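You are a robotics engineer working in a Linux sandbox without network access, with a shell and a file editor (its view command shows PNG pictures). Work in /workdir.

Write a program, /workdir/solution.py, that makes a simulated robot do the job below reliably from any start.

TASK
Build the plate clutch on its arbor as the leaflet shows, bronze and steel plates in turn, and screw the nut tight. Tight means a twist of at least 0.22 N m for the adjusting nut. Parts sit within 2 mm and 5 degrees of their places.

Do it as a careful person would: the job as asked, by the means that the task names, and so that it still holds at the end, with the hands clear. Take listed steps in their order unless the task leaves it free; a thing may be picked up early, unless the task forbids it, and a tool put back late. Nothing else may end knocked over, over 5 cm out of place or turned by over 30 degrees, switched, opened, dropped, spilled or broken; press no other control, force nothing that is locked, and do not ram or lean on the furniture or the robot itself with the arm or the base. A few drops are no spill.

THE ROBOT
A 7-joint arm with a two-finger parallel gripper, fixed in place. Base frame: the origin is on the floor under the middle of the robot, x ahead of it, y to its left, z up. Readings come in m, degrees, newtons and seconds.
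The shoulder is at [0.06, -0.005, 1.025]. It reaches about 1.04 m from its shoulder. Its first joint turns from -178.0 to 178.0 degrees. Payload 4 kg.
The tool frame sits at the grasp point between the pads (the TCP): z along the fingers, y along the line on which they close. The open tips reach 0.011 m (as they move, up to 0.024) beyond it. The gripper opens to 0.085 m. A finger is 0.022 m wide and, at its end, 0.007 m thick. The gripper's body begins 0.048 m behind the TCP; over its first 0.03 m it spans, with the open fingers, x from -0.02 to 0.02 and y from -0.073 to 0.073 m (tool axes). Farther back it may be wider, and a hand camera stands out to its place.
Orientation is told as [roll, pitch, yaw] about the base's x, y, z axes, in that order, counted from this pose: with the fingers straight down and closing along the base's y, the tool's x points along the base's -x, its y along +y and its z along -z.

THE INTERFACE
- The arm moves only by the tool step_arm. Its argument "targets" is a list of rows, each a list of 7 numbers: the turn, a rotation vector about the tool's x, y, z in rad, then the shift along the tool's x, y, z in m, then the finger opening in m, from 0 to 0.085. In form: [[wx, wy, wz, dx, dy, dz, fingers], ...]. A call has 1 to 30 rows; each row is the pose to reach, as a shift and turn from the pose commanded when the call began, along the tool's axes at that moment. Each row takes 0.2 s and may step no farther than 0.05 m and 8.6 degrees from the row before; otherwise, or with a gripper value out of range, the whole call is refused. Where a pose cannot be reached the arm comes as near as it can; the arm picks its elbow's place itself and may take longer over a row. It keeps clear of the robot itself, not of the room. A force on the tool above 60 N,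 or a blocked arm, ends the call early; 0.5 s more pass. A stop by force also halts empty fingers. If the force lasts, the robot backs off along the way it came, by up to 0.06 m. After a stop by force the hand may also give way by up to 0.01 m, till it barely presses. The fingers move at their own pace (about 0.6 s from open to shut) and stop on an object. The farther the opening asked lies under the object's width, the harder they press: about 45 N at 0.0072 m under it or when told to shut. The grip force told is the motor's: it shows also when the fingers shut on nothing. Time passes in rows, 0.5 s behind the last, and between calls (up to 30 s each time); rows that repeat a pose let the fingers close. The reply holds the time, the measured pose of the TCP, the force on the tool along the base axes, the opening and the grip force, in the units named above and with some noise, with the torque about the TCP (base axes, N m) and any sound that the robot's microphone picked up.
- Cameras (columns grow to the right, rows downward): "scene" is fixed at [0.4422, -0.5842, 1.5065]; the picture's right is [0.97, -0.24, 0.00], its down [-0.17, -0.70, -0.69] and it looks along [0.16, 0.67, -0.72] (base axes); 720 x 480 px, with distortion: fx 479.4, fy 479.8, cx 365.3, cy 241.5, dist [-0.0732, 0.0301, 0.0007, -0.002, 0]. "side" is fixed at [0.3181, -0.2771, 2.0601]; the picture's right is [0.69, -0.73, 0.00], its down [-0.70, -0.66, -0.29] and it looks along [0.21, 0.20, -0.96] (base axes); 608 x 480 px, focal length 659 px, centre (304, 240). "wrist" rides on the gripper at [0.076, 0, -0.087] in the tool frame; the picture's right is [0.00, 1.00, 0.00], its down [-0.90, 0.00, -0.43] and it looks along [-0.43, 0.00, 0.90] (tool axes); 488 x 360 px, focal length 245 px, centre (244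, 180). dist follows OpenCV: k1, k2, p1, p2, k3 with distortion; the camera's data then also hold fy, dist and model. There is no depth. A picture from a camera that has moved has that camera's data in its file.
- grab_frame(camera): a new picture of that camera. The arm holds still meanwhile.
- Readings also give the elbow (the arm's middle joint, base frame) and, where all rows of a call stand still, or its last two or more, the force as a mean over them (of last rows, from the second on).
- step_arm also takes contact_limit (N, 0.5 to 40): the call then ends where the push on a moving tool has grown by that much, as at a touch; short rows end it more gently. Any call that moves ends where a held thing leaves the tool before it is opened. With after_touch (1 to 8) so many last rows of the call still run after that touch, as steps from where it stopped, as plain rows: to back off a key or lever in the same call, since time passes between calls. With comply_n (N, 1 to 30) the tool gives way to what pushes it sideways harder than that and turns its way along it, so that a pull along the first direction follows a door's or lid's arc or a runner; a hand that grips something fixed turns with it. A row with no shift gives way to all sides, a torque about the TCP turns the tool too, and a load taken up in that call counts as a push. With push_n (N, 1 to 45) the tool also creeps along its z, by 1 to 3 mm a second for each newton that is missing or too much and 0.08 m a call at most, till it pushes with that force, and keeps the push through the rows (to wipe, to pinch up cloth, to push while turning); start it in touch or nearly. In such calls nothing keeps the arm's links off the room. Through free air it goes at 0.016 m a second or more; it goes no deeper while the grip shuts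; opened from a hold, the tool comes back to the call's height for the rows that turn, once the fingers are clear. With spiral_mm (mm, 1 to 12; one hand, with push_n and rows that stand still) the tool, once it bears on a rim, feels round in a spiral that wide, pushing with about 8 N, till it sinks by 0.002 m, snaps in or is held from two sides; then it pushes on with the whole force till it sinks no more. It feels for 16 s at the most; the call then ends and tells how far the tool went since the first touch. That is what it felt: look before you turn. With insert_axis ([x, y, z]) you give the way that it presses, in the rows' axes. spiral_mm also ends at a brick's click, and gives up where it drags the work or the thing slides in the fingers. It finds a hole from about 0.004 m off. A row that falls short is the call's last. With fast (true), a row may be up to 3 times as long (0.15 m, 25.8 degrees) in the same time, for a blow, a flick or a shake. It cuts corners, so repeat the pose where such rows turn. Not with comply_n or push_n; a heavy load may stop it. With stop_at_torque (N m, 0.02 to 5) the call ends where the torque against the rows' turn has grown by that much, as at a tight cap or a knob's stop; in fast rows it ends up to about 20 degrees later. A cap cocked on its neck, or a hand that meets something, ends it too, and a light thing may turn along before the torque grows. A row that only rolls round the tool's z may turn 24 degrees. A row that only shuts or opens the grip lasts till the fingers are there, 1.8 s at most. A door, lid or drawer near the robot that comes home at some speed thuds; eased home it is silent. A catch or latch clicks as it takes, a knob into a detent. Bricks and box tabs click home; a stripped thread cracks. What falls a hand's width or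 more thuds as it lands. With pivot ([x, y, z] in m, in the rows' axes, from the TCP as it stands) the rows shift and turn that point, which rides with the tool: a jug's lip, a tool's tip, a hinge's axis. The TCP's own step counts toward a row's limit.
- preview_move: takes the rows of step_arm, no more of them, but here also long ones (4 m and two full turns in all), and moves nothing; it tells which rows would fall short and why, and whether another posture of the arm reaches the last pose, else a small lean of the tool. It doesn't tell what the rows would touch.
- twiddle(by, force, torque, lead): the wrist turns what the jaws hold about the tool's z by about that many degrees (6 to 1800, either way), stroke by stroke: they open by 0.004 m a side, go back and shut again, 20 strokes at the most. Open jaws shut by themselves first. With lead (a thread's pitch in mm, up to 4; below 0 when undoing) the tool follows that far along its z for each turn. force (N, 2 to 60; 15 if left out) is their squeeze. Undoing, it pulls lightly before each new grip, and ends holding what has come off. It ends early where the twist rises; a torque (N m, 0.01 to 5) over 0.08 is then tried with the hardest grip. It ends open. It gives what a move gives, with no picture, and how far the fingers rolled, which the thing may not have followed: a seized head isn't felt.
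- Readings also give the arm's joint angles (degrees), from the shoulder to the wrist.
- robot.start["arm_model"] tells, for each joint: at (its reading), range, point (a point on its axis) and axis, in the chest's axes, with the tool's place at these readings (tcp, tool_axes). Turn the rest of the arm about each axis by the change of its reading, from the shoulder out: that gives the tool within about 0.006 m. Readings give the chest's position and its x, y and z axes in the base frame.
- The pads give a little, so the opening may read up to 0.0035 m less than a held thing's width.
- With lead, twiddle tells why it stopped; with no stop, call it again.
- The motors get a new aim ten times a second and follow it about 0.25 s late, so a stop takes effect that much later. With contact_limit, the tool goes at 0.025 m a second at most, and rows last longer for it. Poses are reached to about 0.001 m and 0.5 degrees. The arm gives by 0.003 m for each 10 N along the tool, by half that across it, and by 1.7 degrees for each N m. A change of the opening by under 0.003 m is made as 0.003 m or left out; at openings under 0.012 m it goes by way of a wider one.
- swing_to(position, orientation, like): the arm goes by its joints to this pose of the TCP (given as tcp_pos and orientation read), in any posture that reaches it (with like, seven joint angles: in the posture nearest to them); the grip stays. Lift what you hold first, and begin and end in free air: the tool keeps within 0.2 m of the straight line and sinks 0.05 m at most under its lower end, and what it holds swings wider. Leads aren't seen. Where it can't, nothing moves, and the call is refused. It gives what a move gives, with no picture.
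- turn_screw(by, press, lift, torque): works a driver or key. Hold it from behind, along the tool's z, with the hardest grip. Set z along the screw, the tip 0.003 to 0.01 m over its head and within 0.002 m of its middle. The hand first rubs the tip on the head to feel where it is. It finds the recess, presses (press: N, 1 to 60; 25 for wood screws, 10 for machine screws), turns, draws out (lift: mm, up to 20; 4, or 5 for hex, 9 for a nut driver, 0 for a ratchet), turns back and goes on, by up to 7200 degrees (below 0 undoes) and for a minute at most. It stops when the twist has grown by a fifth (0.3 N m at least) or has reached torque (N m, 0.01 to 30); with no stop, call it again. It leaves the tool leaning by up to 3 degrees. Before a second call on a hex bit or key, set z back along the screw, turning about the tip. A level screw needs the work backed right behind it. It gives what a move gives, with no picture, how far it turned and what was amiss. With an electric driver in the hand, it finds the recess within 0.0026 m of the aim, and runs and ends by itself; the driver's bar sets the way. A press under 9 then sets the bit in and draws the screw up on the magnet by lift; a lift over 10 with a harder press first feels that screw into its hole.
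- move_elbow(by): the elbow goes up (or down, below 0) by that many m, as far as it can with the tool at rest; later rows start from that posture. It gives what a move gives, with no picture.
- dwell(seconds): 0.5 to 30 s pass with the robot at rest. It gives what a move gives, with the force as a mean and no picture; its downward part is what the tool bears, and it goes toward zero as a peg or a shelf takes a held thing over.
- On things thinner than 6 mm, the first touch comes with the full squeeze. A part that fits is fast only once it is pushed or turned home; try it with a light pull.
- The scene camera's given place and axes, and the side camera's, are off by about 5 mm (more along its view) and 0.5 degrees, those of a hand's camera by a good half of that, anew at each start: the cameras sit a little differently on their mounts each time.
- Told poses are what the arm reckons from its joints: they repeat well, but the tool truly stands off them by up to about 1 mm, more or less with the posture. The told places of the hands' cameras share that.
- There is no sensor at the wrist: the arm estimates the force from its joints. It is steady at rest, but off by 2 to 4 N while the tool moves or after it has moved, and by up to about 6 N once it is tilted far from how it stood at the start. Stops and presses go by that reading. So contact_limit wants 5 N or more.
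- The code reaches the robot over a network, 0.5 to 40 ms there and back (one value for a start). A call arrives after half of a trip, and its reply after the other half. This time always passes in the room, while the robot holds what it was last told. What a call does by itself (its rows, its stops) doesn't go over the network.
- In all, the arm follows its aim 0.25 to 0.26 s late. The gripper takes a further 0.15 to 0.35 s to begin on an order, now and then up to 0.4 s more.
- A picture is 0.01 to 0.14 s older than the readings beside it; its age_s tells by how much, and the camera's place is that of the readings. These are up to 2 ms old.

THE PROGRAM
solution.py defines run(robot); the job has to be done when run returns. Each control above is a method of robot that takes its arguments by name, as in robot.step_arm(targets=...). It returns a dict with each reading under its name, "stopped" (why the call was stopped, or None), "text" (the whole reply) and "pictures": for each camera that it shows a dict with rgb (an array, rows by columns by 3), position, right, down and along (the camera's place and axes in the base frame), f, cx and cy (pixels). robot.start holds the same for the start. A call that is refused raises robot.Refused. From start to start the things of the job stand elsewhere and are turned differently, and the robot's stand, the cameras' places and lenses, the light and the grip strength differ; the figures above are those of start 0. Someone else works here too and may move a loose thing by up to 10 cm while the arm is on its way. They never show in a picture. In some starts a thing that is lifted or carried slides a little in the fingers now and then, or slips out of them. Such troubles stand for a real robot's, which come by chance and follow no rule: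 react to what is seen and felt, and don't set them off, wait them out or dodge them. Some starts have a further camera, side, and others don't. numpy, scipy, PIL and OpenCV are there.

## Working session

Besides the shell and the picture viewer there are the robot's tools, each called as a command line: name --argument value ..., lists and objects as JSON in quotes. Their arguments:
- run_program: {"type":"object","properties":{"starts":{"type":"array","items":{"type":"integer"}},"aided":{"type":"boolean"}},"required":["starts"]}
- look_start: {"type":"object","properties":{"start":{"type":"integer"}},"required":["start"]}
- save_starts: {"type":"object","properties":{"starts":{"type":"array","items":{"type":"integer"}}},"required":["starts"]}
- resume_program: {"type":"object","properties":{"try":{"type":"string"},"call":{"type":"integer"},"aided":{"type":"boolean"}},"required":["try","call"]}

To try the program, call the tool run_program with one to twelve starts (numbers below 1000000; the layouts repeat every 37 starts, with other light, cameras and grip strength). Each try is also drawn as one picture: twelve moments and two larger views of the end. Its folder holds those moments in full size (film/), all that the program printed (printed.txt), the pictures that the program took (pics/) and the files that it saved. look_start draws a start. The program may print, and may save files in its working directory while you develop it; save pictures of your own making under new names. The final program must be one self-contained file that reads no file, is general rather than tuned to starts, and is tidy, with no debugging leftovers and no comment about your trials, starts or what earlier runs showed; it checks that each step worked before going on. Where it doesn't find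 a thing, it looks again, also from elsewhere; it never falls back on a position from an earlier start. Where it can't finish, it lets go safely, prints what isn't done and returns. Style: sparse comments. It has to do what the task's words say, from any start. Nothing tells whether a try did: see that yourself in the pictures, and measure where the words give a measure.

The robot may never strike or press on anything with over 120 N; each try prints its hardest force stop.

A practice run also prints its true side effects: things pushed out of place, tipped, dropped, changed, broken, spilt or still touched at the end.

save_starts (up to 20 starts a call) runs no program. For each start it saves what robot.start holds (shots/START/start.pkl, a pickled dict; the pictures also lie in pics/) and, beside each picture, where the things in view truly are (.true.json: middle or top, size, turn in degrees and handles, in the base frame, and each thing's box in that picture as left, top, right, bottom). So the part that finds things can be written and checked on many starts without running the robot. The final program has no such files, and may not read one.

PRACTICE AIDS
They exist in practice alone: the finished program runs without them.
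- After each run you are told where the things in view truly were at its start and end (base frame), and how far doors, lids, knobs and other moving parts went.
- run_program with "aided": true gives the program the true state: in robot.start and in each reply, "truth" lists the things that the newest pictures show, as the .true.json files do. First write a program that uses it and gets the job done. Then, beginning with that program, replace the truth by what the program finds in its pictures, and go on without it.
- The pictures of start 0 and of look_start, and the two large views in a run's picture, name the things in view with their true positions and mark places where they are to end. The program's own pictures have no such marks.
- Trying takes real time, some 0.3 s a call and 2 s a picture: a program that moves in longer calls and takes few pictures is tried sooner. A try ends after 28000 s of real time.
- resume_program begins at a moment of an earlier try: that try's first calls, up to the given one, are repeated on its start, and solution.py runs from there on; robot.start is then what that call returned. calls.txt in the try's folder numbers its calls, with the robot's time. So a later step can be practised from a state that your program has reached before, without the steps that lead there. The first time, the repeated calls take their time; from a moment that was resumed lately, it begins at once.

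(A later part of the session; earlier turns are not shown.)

```bash
cd /workdir && wc -l src/*.py && cat mk.sh ed.py && cat src/a_head.py src/b_shape.py src/c_view.py
```

```text
   76 src/a_head.py
  150 src/b_shape.py
  135 src/c_view.py
  174 src/d_find.py
  131 src/e_plan.py
  107 src/f_arm.py
  364 src/g_job.py
   10 src/h_run.py
 1147 total
#!/bin/bash
cd /workdir; cat src/[a-y]_*.py $1 > solution.py
def sub(p,old,new,n=1):
    p='/workdir/src/'+p; s=open(p).read(); assert old in s,(p,old); open(p,'w').write(s.replace(old,new,n))
def between(p,a,b,new):
    p='/workdir/src/'+p; s=open(p).read(); i=s.index(a); j=s.index(b,i+1) if b else len(s); open(p,'w').write(s[:i]+new+s[j:])
"""Builds the plate clutch on its arbor and screws the adjusting nut tight."""
from dataclasses import dataclass, field

import cv2
import numpy as np
from scipy import ndimage
from scipy.spatial.transform import Rotation

MM = 0.001
UP = np.array([0.0, 0.0, 1.0])
HAND_DOWN = np.diag([1.0, -1.0, -1.0])


class Trouble(Exception):
    """The job cannot go on."""


class Mishap(Exception):
    """A part is not where it should be; it has to be looked for and taken anew."""


def unit(v):
    return v / np.maximum(np.linalg.norm(v, axis=-1, keepdims=True), 1e-12)


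def turn(axis, degrees):
    return Rotation.from_euler(axis, degrees, degrees=True).as_matrix()


def spin(vector):
    return Rotation.from_rotvec(vector).as_matrix()


def rotation_vector(R):
    return Rotation.from_matrix(R).as_rotvec()


def wrap(angle, period):
    return (angle + period / 2) % period - period / 2


@dataclass
class Pose:
    p: np.ndarray
    R: np.ndarray = field(default_factory=lambda: np.eye(3))

    def __matmul__(self, other):
        return Pose(self(other.p), self.R @ other.R)

    def __call__(self, points):
        return np.asarray(points) @ self.R.T + self.p

    def inverse(self):
        return Pose(-self.R.T @ self.p, self.R.T)

    def shifted(self, by):
        return Pose(self.p + by, self.R)

    def raised(self, by):
        return self.shifted(by * UP)

    def nudged(self, x):
        return self @ Pose(np.asarray(x[:3]), spin(x[3:6]))

    @property
    def yaw(self):
        return np.degrees(np.arctan2(self.R[1, 0] - self.R[0, 1], self.R[0, 0] + self.R[1, 1]))

    @property
    def tilt(self):
        return np.degrees(np.arccos(min(1.0, abs(self.R[2, 2]))))


def level(x, y, z, yaw=0.0):
    return Pose(np.array([x, y, z], float), turn("z", yaw))


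# ---------------------------------------------------------------- shapes (given in mm)

def polygon(corners, radius, start=0.0):
    a = np.radians(start + np.arange(corners) * 360 / corners)
    return radius * np.c_[np.cos(a), np.sin(a)]


def circle(radius):
    return polygon(int(np.clip(radius * 3, 24, 72)), radius)


def hexagon(across_flats, start=0.0):
    return polygon(6, across_flats / np.sqrt(3), start)


def rounded_box(half_x, half_y, radius):
    arcs = polygon(16, radius)
    signs = [(1, 1), (-1, 1), (-1, -1), (1, -1)]
    return np.vstack([arcs[np.arange(4 * k, 4 * k + 5) % 16] + np.multiply(s, (half_x - radius, half_y - radius))
                      for k, s in enumerate(signs)])


def on_diagonals(outline):
    return [outline @ turn("z", 45 + 90 * k)[:2, :2].T for k in range(4)]


def notched_disc(radius, width, depth):
    edge = np.arcsin(width / 2 / radius)
    a = np.linspace(edge, np.pi / 2 - edge, 14)
    notch = [(radius - depth, -width / 2), (radius - depth, width / 2)]
    return np.vstack(on_diagonals(np.vstack([notch, radius * np.c_[np.cos(a), np.sin(a)]])))


class Shape:
    """Points on the edges of upright prisms, with the two faces that meet at each."""

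    def __init__(self):
        self.rows = np.zeros((0, 14))
        self.groups = 0

    def add(self, points, tangent, face_a, face_b, outline_only=False):
        columns = [np.broadcast_to(v, points.shape) for v in (points * MM, tangent, face_a, face_b)]
        tags = np.broadcast_to([outline_only, self.groups], (len(points), 2))
        self.rows = np.vstack([self.rows, np.hstack(columns + [tags])])

    def rim(self, outline, z, cap=UP, hole=False, outline_only=False):
        for a, b in zip(outline, np.roll(outline, -1, axis=0)):
            count = max(1, round(np.linalg.norm(b - a) / 1.8))
            share = (np.arange(count)[:, None] + 0.5) / count
            tangent = unit(np.r_[b - a, 0])
            wall = np.cross(tangent, UP) * (-1 if hole else 1)
            self.add(np.c_[a + share * (b - a), np.full(count, z)], tangent, cap, wall, outline_only)
        self.groups += 1
        return self

    def walls(self, outline, low, high):
        heights = np.arange(low + 1.5, high - 1, 1.8)
        faces = unit(np.cross(np.c_[np.roll(outline, -1, axis=0) - outline, np.zeros(len(outline))], UP))
        for corner, a, b in zip(outline, np.roll(faces, 1, axis=0), faces):
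            self.add(np.c_[np.tile(corner, (len(heights), 1)), heights], UP, a, b, a @ b > 0.8)
        self.groups += 1
        return self

    def ring(self, outline, bore, height, foot=None):
        self.rim(outline, height).rim(bore, height, hole=True)
        return self if foot is None else self.rim(outline, foot, -UP).walls(outline, foot, height)

    def block(self, outline, low, high):
        return self.rim(outline, high, outline_only=True).rim(outline, low, -UP, outline_only=True)

    def seen_from(self, eye):
        sight = unit(eye - self.rows[:, :3])
        a, b = ((sight * self.rows[:, k:k + 3]).sum(1) for k in (6, 9))
        return self.rows[np.where(self.rows[:, 12] > 0, a * b < 0, np.maximum(a, b) > 0.15)]


def arbor_shape():
    shape = Shape().block(rounded_box(41.2, 51.5, 5.5), 4, 7.6)
    for corner in [(34, 44), (-34, 44), (-34, -44), (34, -44)]:
        shape.block(hexagon(9.2, 30) + corner, 7.6, 12)
    shape.rim(circle(24), 22).rim(circle(26.8), 7.6, -UP)
    return shape.rim(polygon(40, 4), 90.7).walls(polygon(72, 4.9), 72, 89)


def drum_shape():
    shape = Shape().ring(circle(28.9), circle(9.1), 12, 0)
    for prong in on_diagonals(np.array([(24.1, -4.4), (28.7, -4.4), (28.7, 4.4), (24.1, 4.4)])):
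        shape.walls(prong, 14, 41)
    return shape


@dataclass(eq=False)
class Kind:
    name: str
    shape: Shape
    colour: str
    width: float        # across the fingers
    bore: float
    face: float         # height of the ring-shaped top face
    height: float
    grip_height: float  # where the pads take it
    entry: float        # height over the table at which it enters its closest fit on the arbor
    period: float       # degrees of symmetry; 0 when round
    grip_step: float    # degrees between the ways in which it may be gripped
    most_lean: float    # of the hand that puts it on the arbor


def kind(name, shape, colour, sizes, angles):
    return Kind(name, shape, colour, *np.multiply(sizes, MM), *angles)


ARBOR = arbor_shape()
WASHER = kind("washer", Shape().ring(circle(18.9), circle(8.7), 4), "brass", (38, 17, 4, 4, 2, 38), (0, 15, 28))
DRUM = kind("drum", drum_shape(), "dark", (58, 17, 12, 45, 6, 38), (90, 15, 20))
HUB = kind("hub", Shape().ring(hexagon(21.6), hexagon(13.6), 31, 1), "metal", (22, 14, 31, 32, 18, 69), (60, 60, 8))
BRONZE = kind("bronze plate", Shape().ring(notched_disc(29, 10.8, 5.7), circle(14), 4), "brass",
              (58, 28, 4, 4, 2, 71), (90, 90, 28))
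STEEL = kind("steel plate", Shape().ring(circle(22.8), hexagon(23.5), 4), "metal", (46, 24, 4, 4, 2, 70), (60, 30, 25))
PRESSURE = kind("pressure plate", Shape().ring(circle(22.4), hexagon(24.2), 11, 0), "red",
                (46, 24, 11, 11, 6, 70), (60, 30, 25))
COLLAR = kind("thrust collar", Shape().ring(circle(18.9), circle(5.9), 4, 0), "dark", (38, 11, 4, 4, 2, 90), (0, 15, 28))
NUT = kind("adjusting nut", Shape().ring(circle(16.7), circle(5.5), 15, 4), "metal", (34, 11, 15, 15, 8, 90), (0, 15, 0))


# ---------------------------------------------------------------- the hand (tool frame)

def tip_reach(opening):
    return MM * np.interp(opening / MM, [0, 22, 34, 46, 58, 66.5, 85], [24.6, 24.5, 23.4, 22, 19.7, 17.4, 11.1])


def slab(half_x, profile):
    return MM * np.array([(x, y, z) for x in (-half_x, half_x) for y, z in profile])


def box(x, half_y, z):
    return MM * np.array([(i, j, k) for i in x for j in (-half_y, half_y) for k in z])


HOUSINGS = [box((20, 100), 25, (-80, -115)), box((-55, 45), 45, (-80, -200)), box((-90, 90), 45, (-135, -175))]


def hand_solids(opening):
    """Corners of convex pieces that cover the fingers, their links and the palm."""
    y, z = opening / 2 / MM, tip_reach(opening) / MM
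    pad = slab(11.5, [(y - 0.5, z), (y + 7.5, z), (y + 10, z - 40), (y - 0.5, z - 40)])
    links = slab(20, [(y + 3, z - 36), (y + 13, z - 33), (y + 28, z - 54), (62, -90), (20, -95), (8, -72)])
    palm = slab(20, [(-40, -48), (40, -48), (40, -95), (-40, -95)])
    return [pad, pad * (1, -1, 1), links, links * (1, -1, 1), palm]


# ---------------------------------------------------------------- pictures and edge fitting

def lookup(image, uv):
    flat = uv.reshape(-1, uv.shape[-2], 2).astype(np.float32)
    values = cv2.remap(image, flat, None, cv2.INTER_LINEAR)
    return values.reshape(uv.shape[:-1] + image.shape[2:])


def gradients(image):
    smooth = cv2.GaussianBlur(image, (0, 0), 0.6)
    return (cv2.Scharr(smooth, -1, 1, 0) / 32, cv2.Scharr(smooth, -1, 0, 1) / 32,
            1.5 + 0.025 * smooth.mean(2))


def edge_field(gx, gy, floor):
    """Edge direction as a doubled angle, of length 1 on a clear edge and 0 on a plain surface."""
    xx, yy, xy = (gx * gx).sum(2), (gy * gy).sum(2), (gx * gy).sum(2)
    return np.dstack([xx - yy, 2 * xy]) / (xx + yy + 6 * floor ** 2)[..., None]


def doubled(normal):
    return np.stack([normal[..., 0] ** 2 - normal[..., 1] ** 2, 2 * normal[..., 0] * normal[..., 1]], -1)


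def colour_masks(rgb):
    """Sorts the pixels by colour, with the green table top as the reference for the camera's cast."""
    smooth = cv2.GaussianBlur(rgb, (0, 0), 0.8) + 3
    red, blue = np.log(smooth[..., 0] / smooth[..., 1]), np.log(smooth[..., 2] / smooth[..., 1])
    light = smooth.mean(2)
    table = (red + blue < -0.26) & (abs(red - blue) < 0.4) & (light > 25)
    table_light = 90
    if table.sum() > 2000:
        red, blue = red - np.median(red[table]) - 0.24, blue - np.median(blue[table]) - 0.19
        table_light = np.median(light[table])
    grey = (abs(red - 0.04) < 0.12) & (abs(blue + 0.09) < 0.14)
    masks = dict(green=(red < -0.12) & (blue < -0.07) & (blue > -0.4) & (light > 20),
                 blue=(blue > 0.12) & (red < 0), red=(red > 0.15) & (red + blue > 0),
                 brass=(blue < -0.18) & (red > -0.06) & (red + blue < -0.1) & (light > 0.8 * table_light),
                 metal=grey & (light > 0.7 * table_light), dark=grey & (light < 1.2 * table_light))
    return {name: mask.astype(np.float32) for name, mask in masks.items()}


class View:
    """A wrist picture. `mount` is the correction to the camera's told place, shared by all views."""

    def __init__(self, picture, mount, hand):
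        axes = np.array([picture["right"], picture["down"], picture["along"]]).T
        self.told = Pose(np.array(picture["position"], float), Rotation.from_matrix(axes).as_matrix())
        self.mount = mount
        self.focal = picture["f"]
        self.centre = np.array([picture["cx"], picture["cy"]]) - 0.5
        self.rgb = picture["rgb"].astype(np.float32)
        self.clear = np.zeros(self.rgb.shape[:2], np.float32)
        self.clear[3:-3, 3:-3] = 1
        for solid in hand:
            self.hide(solid)
        self.gx, self.gy, self.floor = gradients(self.rgb)
        self.edges = edge_field(self.gx, self.gy, self.floor) * self.clear[..., None]
        self.colours = colour_masks(self.rgb)

    @property
    def camera(self):
        return self.told.nudged(self.mount)

    def project(self, points, camera=None):
        local = (camera or self.camera).inverse()(points)
        return local[..., :2] / np.maximum(local[..., 2:], 0.01) * self.focal + self.centre

    def on_plane(self, uv, z):
        camera = self.camera
        rays = np.c_[(np.atleast_2d(uv) - self.centre) / self.focal, np.ones(np.size(uv) // 2)] @ camera.R.T
        return camera.p + rays * (z - camera.p[2]) / np.minimum(rays[:, 2:], -0.3)

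    def hide(self, corners):
        outline = cv2.convexHull(np.round(self.project(corners)).astype(np.int32))
        cv2.fillConvexPoly(self.clear, outline, 0)

    def trace(self, shape, pose):
        """The shape's visible edge points, their places in the picture and their normals there."""
        rows = shape.seen_from(pose.inverse()(self.camera.p))
        uv = self.project(pose(rows[:, :3]))
        along = unit(self.project(pose(rows[:, :3] + 1e-4 * rows[:, 3:6])) - uv)
        return rows, uv, along[:, ::-1] * (1, -1)

    def offsets(self, uv, normal, reach):
        """Distance along each normal to the nearest clear edge, and a weight for it."""
        steps = np.arange(-reach - 1, reach + 1.01, 0.5)
        line = uv[:, None] + steps[:, None] * normal[:, None]
        gx, gy = lookup(self.gx, line), lookup(self.gy, line)
        nx, ny = normal.T[:, :, None, None]
        across = np.linalg.norm(gx * nx + gy * ny, axis=2)
        along = np.linalg.norm(gx * ny - gy * nx, axis=2)
        left, middle, right = across[:, :-2], across[:, 1:-1], across[:, 2:]
        quality = (across ** 2 / (across ** 2 + 4 * along ** 2 + 6 * lookup(self.floor, line) ** 2 + 1e-6))[:, 1:-1]
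        merit = np.sqrt(middle) * quality * (middle >= left) * (middle > right) * np.exp(-(steps[1:-1] / reach) ** 2)
        best = np.arange(len(uv)), merit.argmax(1)
        bend = np.minimum(left[best] - 2 * middle[best] + right[best], -1e-6)
        distance = steps[1:-1][best[1]] + np.clip(0.25 * (left[best] - right[best]) / bend, -0.25, 0.25)
        return distance, quality[best] * (merit[best] > 0) * (lookup(self.clear, uv) > 0.9)

    def support(self, shape, pose):
        """How well the picture bears out the shape there, and the share of its edges in sight."""
        _, uv, normal = self.trace(shape, pose)
        distance, weight = self.offsets(uv, normal, 1.5)
        shown = lookup(self.clear, uv) > 0.9
        return (weight * np.exp(-distance ** 2 / 1.5)).sum() / max(shown.sum(), 20), shown.mean()


def refine(views, shape, pose, slack, mount_slack=None, reaches=(3, 2.5, 2, 1.5, 1.5), axes=None):
    """Fits a pose, and with mount_slack the camera's mount too, to the edges in the views.

    slack holds the likely shifts and turns, along the given axes or else the shape's own.
    """
    mount = views[0].mount
    frame = Pose(pose.p, pose.R if axes is None else axes)
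    inner = frame.inverse() @ pose
    sigma = np.r_[slack, np.zeros(6) if mount_slack is None else mount_slack]
    free = np.flatnonzero(sigma)
    x = np.r_[np.zeros(6), mount]
    for reach in reaches:
        system, wanted = [np.diag(1 / sigma[free])], [-x[free] / sigma[free]]
        for view in views:
            rows, uv, normal = view.trace(shape, frame.nudged(x) @ inner)
            distance, weight = view.offsets(uv, normal, reach)
            weight = np.sqrt(weight / (1 + (2.5 * distance / reach) ** 2)) / 0.8
            points = inner(rows[:, :3])
            moved = [view.project(frame.nudged(y)(points), view.told.nudged(y[6:])) - uv
                     for y in x + 1e-5 * np.eye(12)[free]]
            system.append(((np.array(moved) * normal).sum(2) / 1e-5 * weight).T)
            wanted.append(distance * weight)
        x[free] += np.linalg.lstsq(np.vstack(system), np.concatenate(wanted), rcond=None)[0]
        mount[:] = x[6:]
    return frame.nudged(x) @ inner
```

```bash
cd /workdir && cat src/d_find.py src/e_plan.py
```

```text
# ---------------------------------------------------------------- finding parts

@dataclass(eq=False)
class Sighting:
    kind: Kind
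    pose: Pose
    score: float


def best_shift(view, shape, poses, span):
    """The pose, slid sideways in the picture by up to span pixels, whose edges fit best."""
    steps = np.arange(-span, span + 0.5)
    shifts = np.stack(np.meshgrid(steps, steps), -1).reshape(-1, 1, 2)
    found = []
    for pose in poses:
        _, uv, normal = view.trace(shape, pose)
        scores = (lookup(view.edges, uv + shifts) * doubled(normal)).sum(2).mean(1)
        found.append((scores.max(), pose, shifts[scores.argmax(), 0]))
    _, pose, shift = max(found, key=lambda f: f[0])
    middle = pose(shape.rows[:, :3].mean(0))
    return pose.shifted(view.on_plane(view.project(middle) + shift, middle[2])[0] - middle)


def judge(view, part, pose):
    """From 0 to 1: how well edges and colour show this kind of part at the pose."""
    support, shown = view.support(part.shape, pose)
    face = np.c_[polygon(24, (part.width + part.bore) / 4), np.full(24, part.face)]
    uv = view.project(pose(face))
    clear = lookup(view.clear, uv)
    colour = (lookup(view.colours[part.colour], uv) * clear).sum() / max(clear.sum(), 6)
    return support * min(1.0, colour / 0.7) * min(1.0, shown / 0.6)


def settle(view, part, guess, span=3, yaws=None):
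    """Fits a part that lies near the guess, at the same height and tilt."""
    if yaws is None:
        yaws = np.arange(0, part.period or 1, 5)
    pose = best_shift(view, part.shape, [guess @ level(0, 0, 0, yaw) for yaw in yaws], span)
    pose = refine([view], part.shape, pose, [2 * MM, 2 * MM, 0, 0, 0, 0.1 * bool(part.period)],
                  reaches=(2, 1.5, 1.5), axes=np.eye(3))
    return Sighting(part, pose, judge(view, part, pose))


def locate(views, part, near):
    """Fits a part at any height and with some tilt, from two views."""
    face = np.array([0, 0, part.face])
    found = []
    for tilt in np.vstack([[(0, 0)], polygon(6, 0.25), polygon(8, 0.5)]):
        guess = Pose(near, spin(np.r_[tilt, 0]))
        fits = [settle(view, part, guess, 16, np.arange(0, part.period or 1, 15)) for view in views]
        rays = [unit(fit.pose(face) - view.camera.p) for fit, view in zip(fits, views)]
        across = [np.eye(3) - np.outer(ray, ray) for ray in rays]
        middle = np.linalg.solve(sum(across), sum(a @ view.camera.p for a, view in zip(across, views)))
        R = max(fits, key=lambda fit: fit.score).pose.R
        pose = refine(views, part.shape, Pose(middle - R @ face, R), [2 * MM] * 3 + [0.1, 0.1, 0.15 * bool(part.period)])
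        found.append(Sighting(part, pose, np.mean([judge(view, part, pose) for view in views]) - pose.tilt / 500))
    return max(found, key=lambda seen: seen.score)


def fit_in_hand(view, part, tool, expected):
    """The part in the tool's frame. It may have slid across the pads and, less likely, along them or swung."""
    pinch = Pose(expected((0, 0, part.grip_height)))
    shifts = MM * np.array([(x, y, 0) for x in np.arange(-12, 12.1, 0.75) for y in (-0.6, 0, 0.6)]) @ tool.R.T

    def rough(sink, swing):
        pose = tool @ pinch @ Pose(sink * MM * UP, turn("y", swing)) @ pinch.inverse() @ expected
        rows, _, normal = view.trace(part.shape, pose)
        scores = (lookup(view.edges, view.project(pose(rows[:, :3]) + shifts[:, None])) * doubled(normal)).sum((1, 2))
        return scores.max() / np.sqrt(len(rows)), pose.shifted(shifts[scores.argmax()])

    def fine(pose, sink, swing):
        yaws = wrap(np.arange(0, part.period or 1, 5), part.period or 1)
        pose = best_shift(view, part.shape, [pose @ level(0, 0, 0, yaw) for yaw in yaws], 0)
        pose = refine([view], part.shape, pose, [2 * MM, MM, sink, 0.003, swing, 0.08 * bool(part.period)], axes=tool.R)
        evidence = view.support(part.shape, pose)[0] * np.sqrt(len(view.trace(part.shape, pose)[0]))
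        return evidence, Sighting(part, tool.inverse() @ pose, judge(view, part, pose))

    evidence, plain = fine(rough(0, 0)[1], 0.1 * MM, 0.003)
    others = sorted((rough(sink, swing) for sink in range(-6, 9, 2) for swing in range(-28, 29, 7)), key=lambda f: -f[0])
    better, other = max((fine(pose, MM, 0.05) for _, pose in others[:4]), key=lambda f: f[0])
    change = plain.pose.inverse() @ other.pose
    return other if better > 1.15 * evidence and (np.linalg.norm(change.p) > 2.3 * MM or change.tilt > 4) else plain


def face_kernels(part, scale):
    """Filters that answer to the rims and to the colour of a part's top face, seen from straight above."""
    rows = part.shape.rows[part.shape.rows[:, 13] < 2]
    half = int(part.width * 0.6 * scale) + 2
    rims = np.zeros((2 * half + 1, 2 * half + 1, 2), np.float32)
    weight = 1 / np.bincount(rows[:, 13].astype(int))[rows[:, 13].astype(int)] / 2
    yaws = np.arange(0, 360, 15)
    for yaw in yaws:
        R = turn("z", yaw)[:2, :2]
        column, row = (np.round(rows[:, :2] @ R.T * scale).astype(int) + half).T
        np.add.at(rims, (row, column), -doubled(rows[:, 3:5] @ R.T) * weight[:, None] / len(yaws))
    radius = np.hypot(*np.mgrid[-half:half + 1, -half:half + 1]) / scale
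    face = ((radius > part.bore / 2 + MM) & (radius < part.width / 2 - MM)).astype(np.float32)
    return rims, face / face.sum()


def sweep(view, wanted, centre, radius, keep=5):
    """Searches a view, within radius of centre, for (kind, underside height) pairs."""
    eye, plane = view.camera.p, np.mean([z for _, z in wanted]) + 8 * MM
    height, width = view.clear.shape
    footprint = view.on_plane(np.array([(0, 30), (width, 30), (0, height), (width, height)]), plane)[:, :2]
    low = np.maximum.reduce([footprint.min(0), centre[:2] - radius - 0.05, eye[:2] - 0.4])
    high = np.minimum.reduce([footprint.max(0), centre[:2] + radius + 0.05, eye[:2] + 0.4])
    if (high - low).min() < 0.05:
        return []
    x, y = np.meshgrid(np.arange(low[0], high[0], MM), np.arange(low[1], high[1], MM))
    grid = np.dstack([x, y, np.full_like(x, plane)])
    uv = view.project(grid)
    clear = lookup(view.clear, uv)
    edges = edge_field(*gradients(lookup(view.rgb, uv))) * (clear[..., None] > 0.9)
    found = []
    for part, z in wanted:
        zoom = (eye[2] - plane) / (eye[2] - z - part.face)
        rims, face = face_kernels(part, zoom / MM)
        score = sum(cv2.filter2D(edges[..., k].copy(), -1, rims[..., k].copy()) for k in (0, 1))
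        score *= cv2.filter2D(lookup(view.colours[part.colour], uv) * clear, -1, face)
        peaks = np.argwhere((score == cv2.dilate(score, np.ones((13, 13)))) & (score > 0.1))
        for row, column in sorted(peaks, key=lambda peak: -score[tuple(peak)])[:keep]:
            spot = eye[:2] + (grid[row, column, :2] - eye[:2]) / zoom
            if np.linalg.norm(spot - centre[:2]) < radius:
                found.append(settle(view, part, level(*spot, z), 2))
    return found


def spot_arbor(view, table):
    """The blue patch that looks most like the arbor's foot, with its score."""
    blue = cv2.morphologyEx(view.colours["blue"] * view.clear, cv2.MORPH_CLOSE, np.ones((5, 5)))
    outlines, _ = cv2.findContours(blue.astype(np.uint8), cv2.RETR_EXTERNAL, cv2.CHAIN_APPROX_NONE)
    found = [(0.0, None)]
    for outline in outlines:
        patch = view.on_plane(outline[:, 0], table + 7 * MM)[:, :2] / MM
        middle, size, angle = cv2.minAreaRect(patch.astype(np.float32))
        if not (55 < min(size) < 110 and 75 < max(size) < 135):
            continue
        yaws = wrap(angle, 90) + np.add.outer([0, 90], [-6, -3, 0, 3, 6]).ravel()
        pose = best_shift(view, ARBOR, [level(*np.multiply(middle, MM), table, wrap(y, 180)) for y in yaws], 12)
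        pose = refine([view], ARBOR, pose, [5 * MM, 5 * MM, 5 * MM, 0, 0, 0.05])
        support, shown = view.support(ARBOR, pose)
        found.append((support * shown, pose))
    return max(found, key=lambda f: f[0])


def calibrate(views, guess):
    """Finds the camera's mount and the arbor from views that are turned about the arbor."""
    fits = [refine([view], ARBOR, best_shift(view, ARBOR, [guess], 24), [5 * MM, 5 * MM, 3 * MM, 0, 0, 0.02])
            for view in views]
    system = np.vstack([np.c_[-view.told.R, np.eye(3)[:, :2]] for view in views])
    wanted = np.concatenate([fit.p - (0, 0, guess.p[2]) for fit in fits])
    solution = np.linalg.lstsq(system, wanted, rcond=None)[0]
    views[0].mount[:3] += solution[:3]
    return refine(views, ARBOR, Pose(np.r_[solution[3:], guess.p[2]], guess.R), [2 * MM, 2 * MM, 1e-5, 0, 0, 0.02],
                  [4 * MM] * 3 + [0.008] * 3, reaches=(4, 3, 3, 2, 2, 1.5, 1.5, 1.5))


def agree(views, sightings):
    """Scores each sighting by all the views that show its place, and keeps the best on each spot."""
    kept = []
    for seen in sorted(sightings, key=lambda s: -s.score):
        if seen.score < 0.4 or any(overlap(seen, other) for other in kept):
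            continue
        showing = [view for view in views if view.support(seen.kind.shape, seen.pose)[1] > 0.85]
        scores = sorted(settle(view, seen.kind, seen.pose, 3, [0]).score for view in showing)
        kept.append(Sighting(seen.kind, seen.pose, np.mean(scores[-2:] + [seen.score])))
    return sorted((seen for seen in kept if seen.score > 0.45), key=lambda s: -s.score)


def overlap(a, b):
    return np.linalg.norm((a.pose.p - b.pose.p)[:2]) < 0.4 * (a.kind.width + b.kind.width)


# ---------------------------------------------------------------- room for the hand

SHOULDER = np.array([0.06, -0.005, 1.025])
WRIST_BEHIND_TCP = 0.3095
WRIST_REACH = 0.722
BOARD_TOP = 10 * MM
CARRY_HEIGHT = 100 * MM
CELL = 3 * MM
LEVELS = MM * np.array([0, 5, 10, 16, 25, 40, 60, 80, 100, 125, 150, 180, 220])


def hand_axes(heading, lean=0.0):
    """At heading 0 the camera is on the far side; a lean above 0 points the fingers toward the camera's side."""
    return turn("z", heading) @ HAND_DOWN @ turn("y", lean)


def heading_of(R):
    return Pose(np.zeros(3), R @ HAND_DOWN).yaw


def bearing(point):
    return np.degrees(np.arctan2(point[1] - SHOULDER[1], point[0] - SHOULDER[0]))


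def stretch(tool):
    return np.linalg.norm(tool.p - WRIST_BEHIND_TCP * tool.R[:, 2] - SHOULDER)


def apart(a, b):
    return np.linalg.norm(a[..., :2] - b[..., :2], axis=-1)


def lowest_tip(tool, opening):
    return tool(hand_solids(opening)[0])[:, 2].min()


class Terrain:
    """How high things may stand on the table: the space in front of any green pixel is empty."""

    def __init__(self, views, centre):
        self.corner = centre - (0.42, 0.57, 0)
        x, y = np.mgrid[0:0.9:CELL, 0:1.14:CELL]
        self.cells = self.corner + np.dstack([x, y, 0 * x])
        self.height = np.full(x.shape, 0.3)
        greens = [cv2.morphologyEx(view.colours["green"] * view.clear, cv2.MORPH_OPEN, np.ones((3, 3))) for view in views]
        for height in LEVELS[::-1]:
            for view, green in zip(views, greens):
                self.height[lookup(green, view.project(self.cells + height * UP)) > 0.9] = height
        self.bare = self.height == 0
        self.height[np.cumsum(self.bare, axis=0) == 0] = 0
        self.height = np.minimum(self.height, np.maximum(ndimage.grey_opening(self.height, 7), 0.04))
        self.gaps = None

    def flatten(self, point, radius, height):
        near = apart(self.cells, point) < radius
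        self.height[near] = np.minimum(self.height[near], height)
        self.gaps = None

    def surrounds(self, seen):
        """Whether the part stands in the open, unlike a print on the leaflet."""
        ring = abs(apart(self.cells, seen.pose.p) - seen.kind.width / 2 - 8 * MM) < CELL
        return ring.any() and (self.height[ring] <= BOARD_TOP).mean() > 0.3

    def crowding(self, points, margins, posts):
        """0 where all points keep their margins, 1 where one touches. Posts are rows of x, y, radius, top."""
        if self.gaps is None:
            distance = ndimage.distance_transform_edt
            self.gaps = CELL * np.array([distance(self.height <= h) - distance(self.height > h) for h in LEVELS])
        z = points[:, 2] - margins + margins.min()
        layer = np.maximum(np.searchsorted(LEVELS, z - self.corner[2], "right") - 1, 0)
        index = np.c_[layer, (points - self.corner)[:, :2] / CELL]
        gap = ndimage.map_coordinates(self.gaps, index.T, order=1, mode="nearest")
        beside = np.where(z[:, None] > posts[:, 3], 1.0, apart(points[:, None], posts) - posts[:, 2])
        return max(0.0, (1 - np.minimum(gap, beside.min(1)) / margins).max())

    def free_spot(self, near, posts):
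        """A roomy place on the bare table that the upright hand can reach."""
        room = CELL * ndimage.distance_transform_edt(self.bare)
        for post in posts:
            room = np.minimum(room, apart(self.cells, post) - post[2])
        reach = apart(self.cells, SHOULDER)
        merit = np.minimum(room, 0.065) - 0.05 * apart(self.cells, near) - (reach > 0.66) - (reach < 0.3)
        return self.cells[np.unravel_index(merit.argmax(), merit.shape)]


def hand_points(opening):
    """Points all over the hand, and the margin that each should keep."""
    points = []
    for solid in hand_solids(opening) + HOUSINGS:
        a, b = np.triu_indices(len(solid), 1)
        points += [solid] + [solid[a] + share * (solid[b] - solid[a]) for share in (0.2, 0.4, 0.6, 0.8)]
    points = np.vstack(points)
    return points, np.clip(3 * MM + 0.15 * (tip_reach(opening) - points[:, 2]), 3 * MM, 15 * MM)


def grasp_pose(seen, support, heading, lean):
    """The pads take the part by its sides and stay just off whatever it rests on."""
    R = hand_axes(heading, lean)
    contact = seen.pose((0, 0, seen.kind.grip_height)) + 10 * MM * R[2, 0] * R[:, 0]
    room = contact[2] - 11.5 * MM * R[2, 0] - support - 1.2 * MM
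    return Pose(contact + R[:, 2] * (min(4.5 * MM, room / -R[2, 2]) - tip_reach(seen.kind.width)), R)


def plan_grasp(seen, support, terrain, posts, avoid):
    """The tool's pose and opening with the least lean and crowding, shunning the headings in avoid."""
    part = seen.kind
    options = []
    for heading in wrap(seen.pose.yaw + np.arange(0, 360, part.grip_step), 360):
        for lean in range(0, 58, 3):
            tool = grasp_pose(seen, support, heading, lean)
            lift = terrain.corner[2] + CARRY_HEIGHT - support
            if abs(heading) < 125 and stretch(tool.raised(lift)) < WRIST_REACH:
                effort = lean / 8 + abs(heading) / 150 + 2 * (lean > part.most_lean)
                effort += 0.4 * (abs(wrap(heading - seen.pose.yaw, part.period or 1)) > 1)
                effort += 4 * abs(tool.R[:, 1] @ seen.pose.R[:, 2]) / np.sin(np.radians(20))
                effort += 3 * sum(abs(wrap(heading - bad, 180)) < 20 for bad in avoid)
                options.append((effort, tool))
    if not options:
        raise Trouble(f"the {part.name} is out of reach")
    shut = hand_points(part.width + 3 * MM)
    hands = [(part.width + play, hand_points(part.width + play), risk) for play, risk in [(16 * MM, 0), (9 * MM, 0.6)]]
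    best = (np.inf, None, None)
    for effort, tool in sorted(options, key=lambda option: option[0]):
        if effort > best[0]:
            break
        for opening, opened, risk in hands:
            crowding = max(terrain.crowding(tool(points), margins, posts) for points, margins in (shut, opened))
            best = min(best, (effort + risk + 3 * crowding * (1 + crowding), tool, opening), key=lambda b: b[0])
    return best[1:]
```

```bash
cd /workdir && cat src/f_arm.py src/h_run.py tail_log.py lg.py
```

```text
# ---------------------------------------------------------------- the arm

CAMERA_ON_HAND = np.array([0.076, 0.0, -0.087])
WIDE_OPEN = 0.085


class Arm:
    def __init__(self, robot):
        self.robot = robot
        self.mount = np.zeros(6)
        self.fingers = WIDE_OPEN
        self.take(robot.start)

    def take(self, reply):
        """Adopts a reply after which the commanded pose is the measured one."""
        self.reply = reply
        self.goal = self.tool
        return reply

    @property
    def tool(self):
        R = turn("xyz", self.reply["orientation"]) @ np.diag([-1.0, 1.0, -1.0])
        return Pose(np.array(self.reply["tcp_pos"], float), R)

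    @property
    def force(self):
        return np.array(self.reply["ft_force"], float)

    def path_to(self, target, step):
        """Even steps from the commanded pose that turn the wrist the way its joint allows."""
        roll = self.reply["joint angles"][-1]
        first, last = roll + wrap(heading_of(self.goal.R) - roll, 360), heading_of(target.R)
        if abs(wrap(last - first, 360)) < 20:
            last = first + wrap(last - first, 360)
        leaning = turn("z", -first) @ self.goal.R
        bend = rotation_vector(leaning.T @ turn("z", -last) @ target.R)
        angle = abs(last - first) + np.degrees(np.linalg.norm(bend))
        count = int(max(np.linalg.norm(target.p - self.goal.p) / step, angle / 8)) + 1
        return [Pose(self.goal.p + s * (target.p - self.goal.p),
                     turn("z", first + s * (last - first)) @ leaning @ spin(s * bend))
                for s in np.arange(1, count + 1) / count]

    def follow(self, poses, pressing=False, **options):
        """Runs through the poses. Returns why it ended early, or None."""
        while poses:
            count = next((k for k, pose in enumerate(poses[:30])
                          if np.linalg.norm(rotation_vector(self.goal.R.T @ pose.R)) > 2.6), 30)
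            now, poses = poses[:count], poses[count:]
            steps = [self.goal.inverse() @ pose for pose in now]
            rows = [[*map(float, rotation_vector(s.R)), *map(float, s.p), float(self.fingers)] for s in steps]
            self.reply = self.robot.step_arm(targets=rows, **options)
            self.goal = now[-1]
            if self.reply["stopped"]:
                return self.take(self.reply)["stopped"]
            miss = self.goal.inverse() @ self.tool
            if not pressing and (np.linalg.norm(miss.p) > 5 * MM or np.linalg.norm(rotation_vector(miss.R)) > 0.04):
                self.take(self.reply)
                return "the arm fell short"
        return None

    def move(self, target, fingers=None, step=0.04, **options):
        if fingers is not None:
            self.fingers = min(fingers, WIDE_OPEN)
        return self.follow(self.path_to(target, step), **options)

    def grip(self, fingers):
        return self.move(self.goal, fingers)

    def align(self, target, tolerance=0.4 * MM, tries=3):
        """Moves there and trims away what the joints leave over."""
        stop = self.move(target, step=0.02)
        for _ in range(tries):
            error, twist = target.p - self.tool.p, rotation_vector(target.R @ self.tool.R.T)
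            if stop or (np.abs(error).max() < tolerance and np.linalg.norm(twist) < 0.009):
                break
            stop = self.move(Pose(self.goal.p + 0.7 * error, spin(0.6 * twist) @ self.goal.R))
        return stop

    def feel_down(self, depth, limit=9):
        """Goes straight down till something is felt. Returns why it stopped, or None."""
        return self.move(self.goal.raised(-depth), step=4 * MM, pressing=True, contact_limit=limit)

    def feel_around(self):
        """Lets the held part search for the hole below it."""
        down = self.goal.R.T @ -UP
        self.take(self.robot.step_arm(targets=[[0, 0, 0, 0, 0, 0, self.fingers]] * 3, push_n=10, spiral_mm=3,
                                      insert_axis=down.tolist()))

    def holds(self, part):
        return abs(self.reply["opening"] - part.width) < 4.5 * MM

    def look(self):
        picture = self.robot.grab_frame(camera="wrist")["pictures"]["wrist"]
        return View(picture, self.mount, [self.tool(solid) for solid in hand_solids(self.reply["opening"])])

    def look_at(self, point, height=0.3):
        """A picture of the point from that far above it, with the hand leaning as its reach requires."""
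        for lean in range(12, 60, 3):
            R = hand_axes(0.7 * bearing(point), lean)
            sight = R @ turn("y", -16) @ UP
            tool = Pose(point + sight * height / sight[2] - R @ CAMERA_ON_HAND, R)
            if stretch(tool) < WRIST_REACH - 0.01:
                break
        self.move(tool, WIDE_OPEN)
        return self.look()



def run(robot):
    job = Job(robot)
    try:
        job.build()
        print("The clutch is built and its nut is tight.")
    except (Trouble, robot.Refused) as trouble:
        print(f"Stopped: {trouble}. Not done: {', '.join(part.name for part, _ in STACK[job.done:])}.")
    job.clear_off()


_run = run
def run(robot):
    import pickle, traceback, time
    log = open('log.txt', 'w'); pics = []; calls = []; T = [None]
    TN = {'clutch washer':WASHER,'clutch drum':DRUM,'clutch hub':HUB,'bronze clutch plate':BRONZE,'steel clutch plate':STEEL,'pressure plate':PRESSURE,'thrust collar':COLLAR,'adjusting nut':NUT}
    def L(*a): print(*a, file=log, flush=True)
    def r1(v): return np.round(np.array(v, float), 1).tolist()
    def lk(self):
        r = self.robot.grab_frame(camera='wrist'); p = dict(r['pictures']['wrist']); T[0] = r.get('truth')
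        pics.append(dict(pictures={'wrist': p}, truth=r.get('truth'), state={k: self.reply[k] for k in ('tcp_pos', 'orientation', 'opening', 'clock')}))
        return View(p, self.mount, [self.tool(s) for s in hand_solids(self.reply['opening'])])
    Arm.look = lk
    def err(part, pose):
        c = pose((0, 0, part.height / 2)); best = None
        for t in T[0] or []:
            if TN.get(t['name']) is part:
                d = c - t['centre']
                if best is None or np.linalg.norm(d) < np.linalg.norm(best[0]): best = d, t
        if best is None: return ''
        return 'err %s yaw %.1f tilt %.1f/%s' % (r1(best[0] * 1000), wrap(pose.yaw - best[1]['yaw'] + 90, part.period) if part.period else 0, pose.tilt, best[1].get('tilt'))
    def st(arm):
        r = arm.reply
        return 't%.0f p%s h%.0f l%.0f F%s o%.1f' % (r['clock'], r1(np.array(r['tcp_pos']) * 1000), heading_of(arm.tool.R), arm.tool.tilt, r1(r['ft_force']), r['opening'] * 1000)
    def patch(cls, name, after):
        f = getattr(cls, name)
        def g(self, *a, **k):
            try: out = f(self, *a, **k)
            except Mishap as m:
                L('  MISHAP in', name, m, st(self.arm if cls is Job else self)); raise
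            calls.append((name, len(pics))); after(self, out, *a, **k); return out
        setattr(cls, name, g)
    J = []
    patch(Job, 'survey', lambda j, o, *a: (J.append(j), L('survey', len(pics), j.table, r1(j.arbor.p * 1000), round(j.arbor.yaw, 1), [(s.kind.name[:3], round(float(s.score), 2)) for s in j.parts])))
    patch(Job, 'pick', lambda j, o, *a: L(o.kind.name, '#%d' % (len(pics) - 1), 'score %.2f' % o.score, 'grip', j.arm.reply['gripper_force'], st(j.arm)))
    def cg(j, o, hold):
        pics[-1]['hold'] = (o.kind.name, hold.pose.p, hold.pose.R)
        L('  grip #%d score %.2f' % (len(pics) - 1, o.score), 'KEPT' if o is hold else '', 'moved', r1((o.pose.p - hold.pose.p) * 1000), r1(np.degrees(rotation_vector(o.pose.R @ hold.pose.R.T))), err(o.kind, j.arm.tool @ o.pose))
    patch(Job, 'check_grip', cg)
    patch(Job, 'lower', lambda j, o, hold, seat, tw: L('  lower', o, 'h %.1f seat %.0f' % (j.height_of(hold) * 1000, seat * 1000), st(j.arm)))
    patch(Arm, 'feel_around', lambda a, o: L('  SPIRAL', a.reply['stopped'], st(a)))
    patch(Job, 'set_aside', lambda j, o, h: L('  ASIDE', r1(o.pose.p * 1000)))
    patch(Job, 'examine', lambda j, o, p, n: L('  EXAMINE #%d' % (len(pics) - 1), o and (round(o.score, 2), r1(o.pose.p * 1000), err(p, o.pose))))
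    def ins(j, o, p, s):
        pics[-1]['inspect'] = (p.name, s)
        L('  inspect #%d' % (len(pics) - 1), o and (round(float(o.score), 2), r1((o.pose.p - j.arbor.raised(s).p) * 1000), round(float(wrap(o.pose.yaw, p.period or 1)), 1), err(p, o.pose)))
    patch(Job, 'inspect', ins)
    patch(Job, 'twiddle', lambda j, o, by: L('  twiddle', j.arm.reply['fingers rolled'], o, st(j.arm)))
    patch(Job, 'press_and_turn', lambda j, o: L('  press h %.1f twist %.2fx%d' % (o[0] * 1000, np.mean(o[1] or [0]), len(o[1])), st(j.arm)))
    fo = Arm.follow
    def follow(self, poses, pressing=False, **k):
        o = fo(self, poses, pressing, **k)
        if o and not ('contact_limit' in k and 'contact' in o): L('    stop:', o[:70], st(self))
        return o
    Arm.follow = follow
    try: _run(robot)
    except Exception: L(traceback.format_exc()); raise
    finally:
        pickle.dump(dict(pics=pics, calls=calls, mount=J[0].arm.mount if J else None, arbor=(J[0].arbor.p, J[0].arbor.R) if J else None), open('log.pkl', 'wb'))
import sys,re,glob
for d in sorted(glob.glob(f'/workdir/runs/{sys.argv[1]}_start*')):
    print('==',d.split('/')[-1]); cur=''; press=[]; tw=[]; grip=''
    for l in open(d+'/log.txt'):
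        l=l.rstrip()
        if not l.startswith(' ') and ' grip ' in l:
            cur=l.split(' #')[0][:6]; grip=l.split(' grip ')[1].split()[0]
            if float(l.split('score ')[1][:4])<.5: print(l[:110])
            continue
        if l.startswith('  press'): press.append('%s/%s'%(l.split()[2],l.split()[4])); continue
        if l.startswith('  twiddle'): tw.append(l.split()[1]+('' if 'None' in l else '!' if 'torque asked' in l else '?'+l[10:70])); continue
        if l.startswith('survey'):
            if l.count('(')!=13 or ' 12 ' not in l[:11]: print(l[:50],l.count('('))
            continue
        if 'changed by as much' in l or 'left the tool' in l and cur=='adjust' and tw: continue
        if l.startswith('  grip'):
            v=[float(x) for x in re.findall(r'-?\d+\.\d+',l)]
            if 'KEPT' not in l and v[0]>.5 and max(map(abs,v[1:4]))<2 and max(map(abs,v[4:6]))<4 and (len(v)<10 or max(map(abs,v[7:10]))<1.6): continue
        if l.startswith('  inspect') and 'None' not in l and float(l.split('(')[1][:4].rstrip(', '))>.43: continue
        if l.startswith('  lower True'):
            h,s=float(l.split()[3]),float(l.split()[5])
            if h<s+6: continue
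        print(cur,re.sub(r'np.float64|stopped in |; the comm.*? t(?=\d)',' ',l.strip())[:150])
    print('grip',grip,'twiddle',*tw,'press',*press)
```

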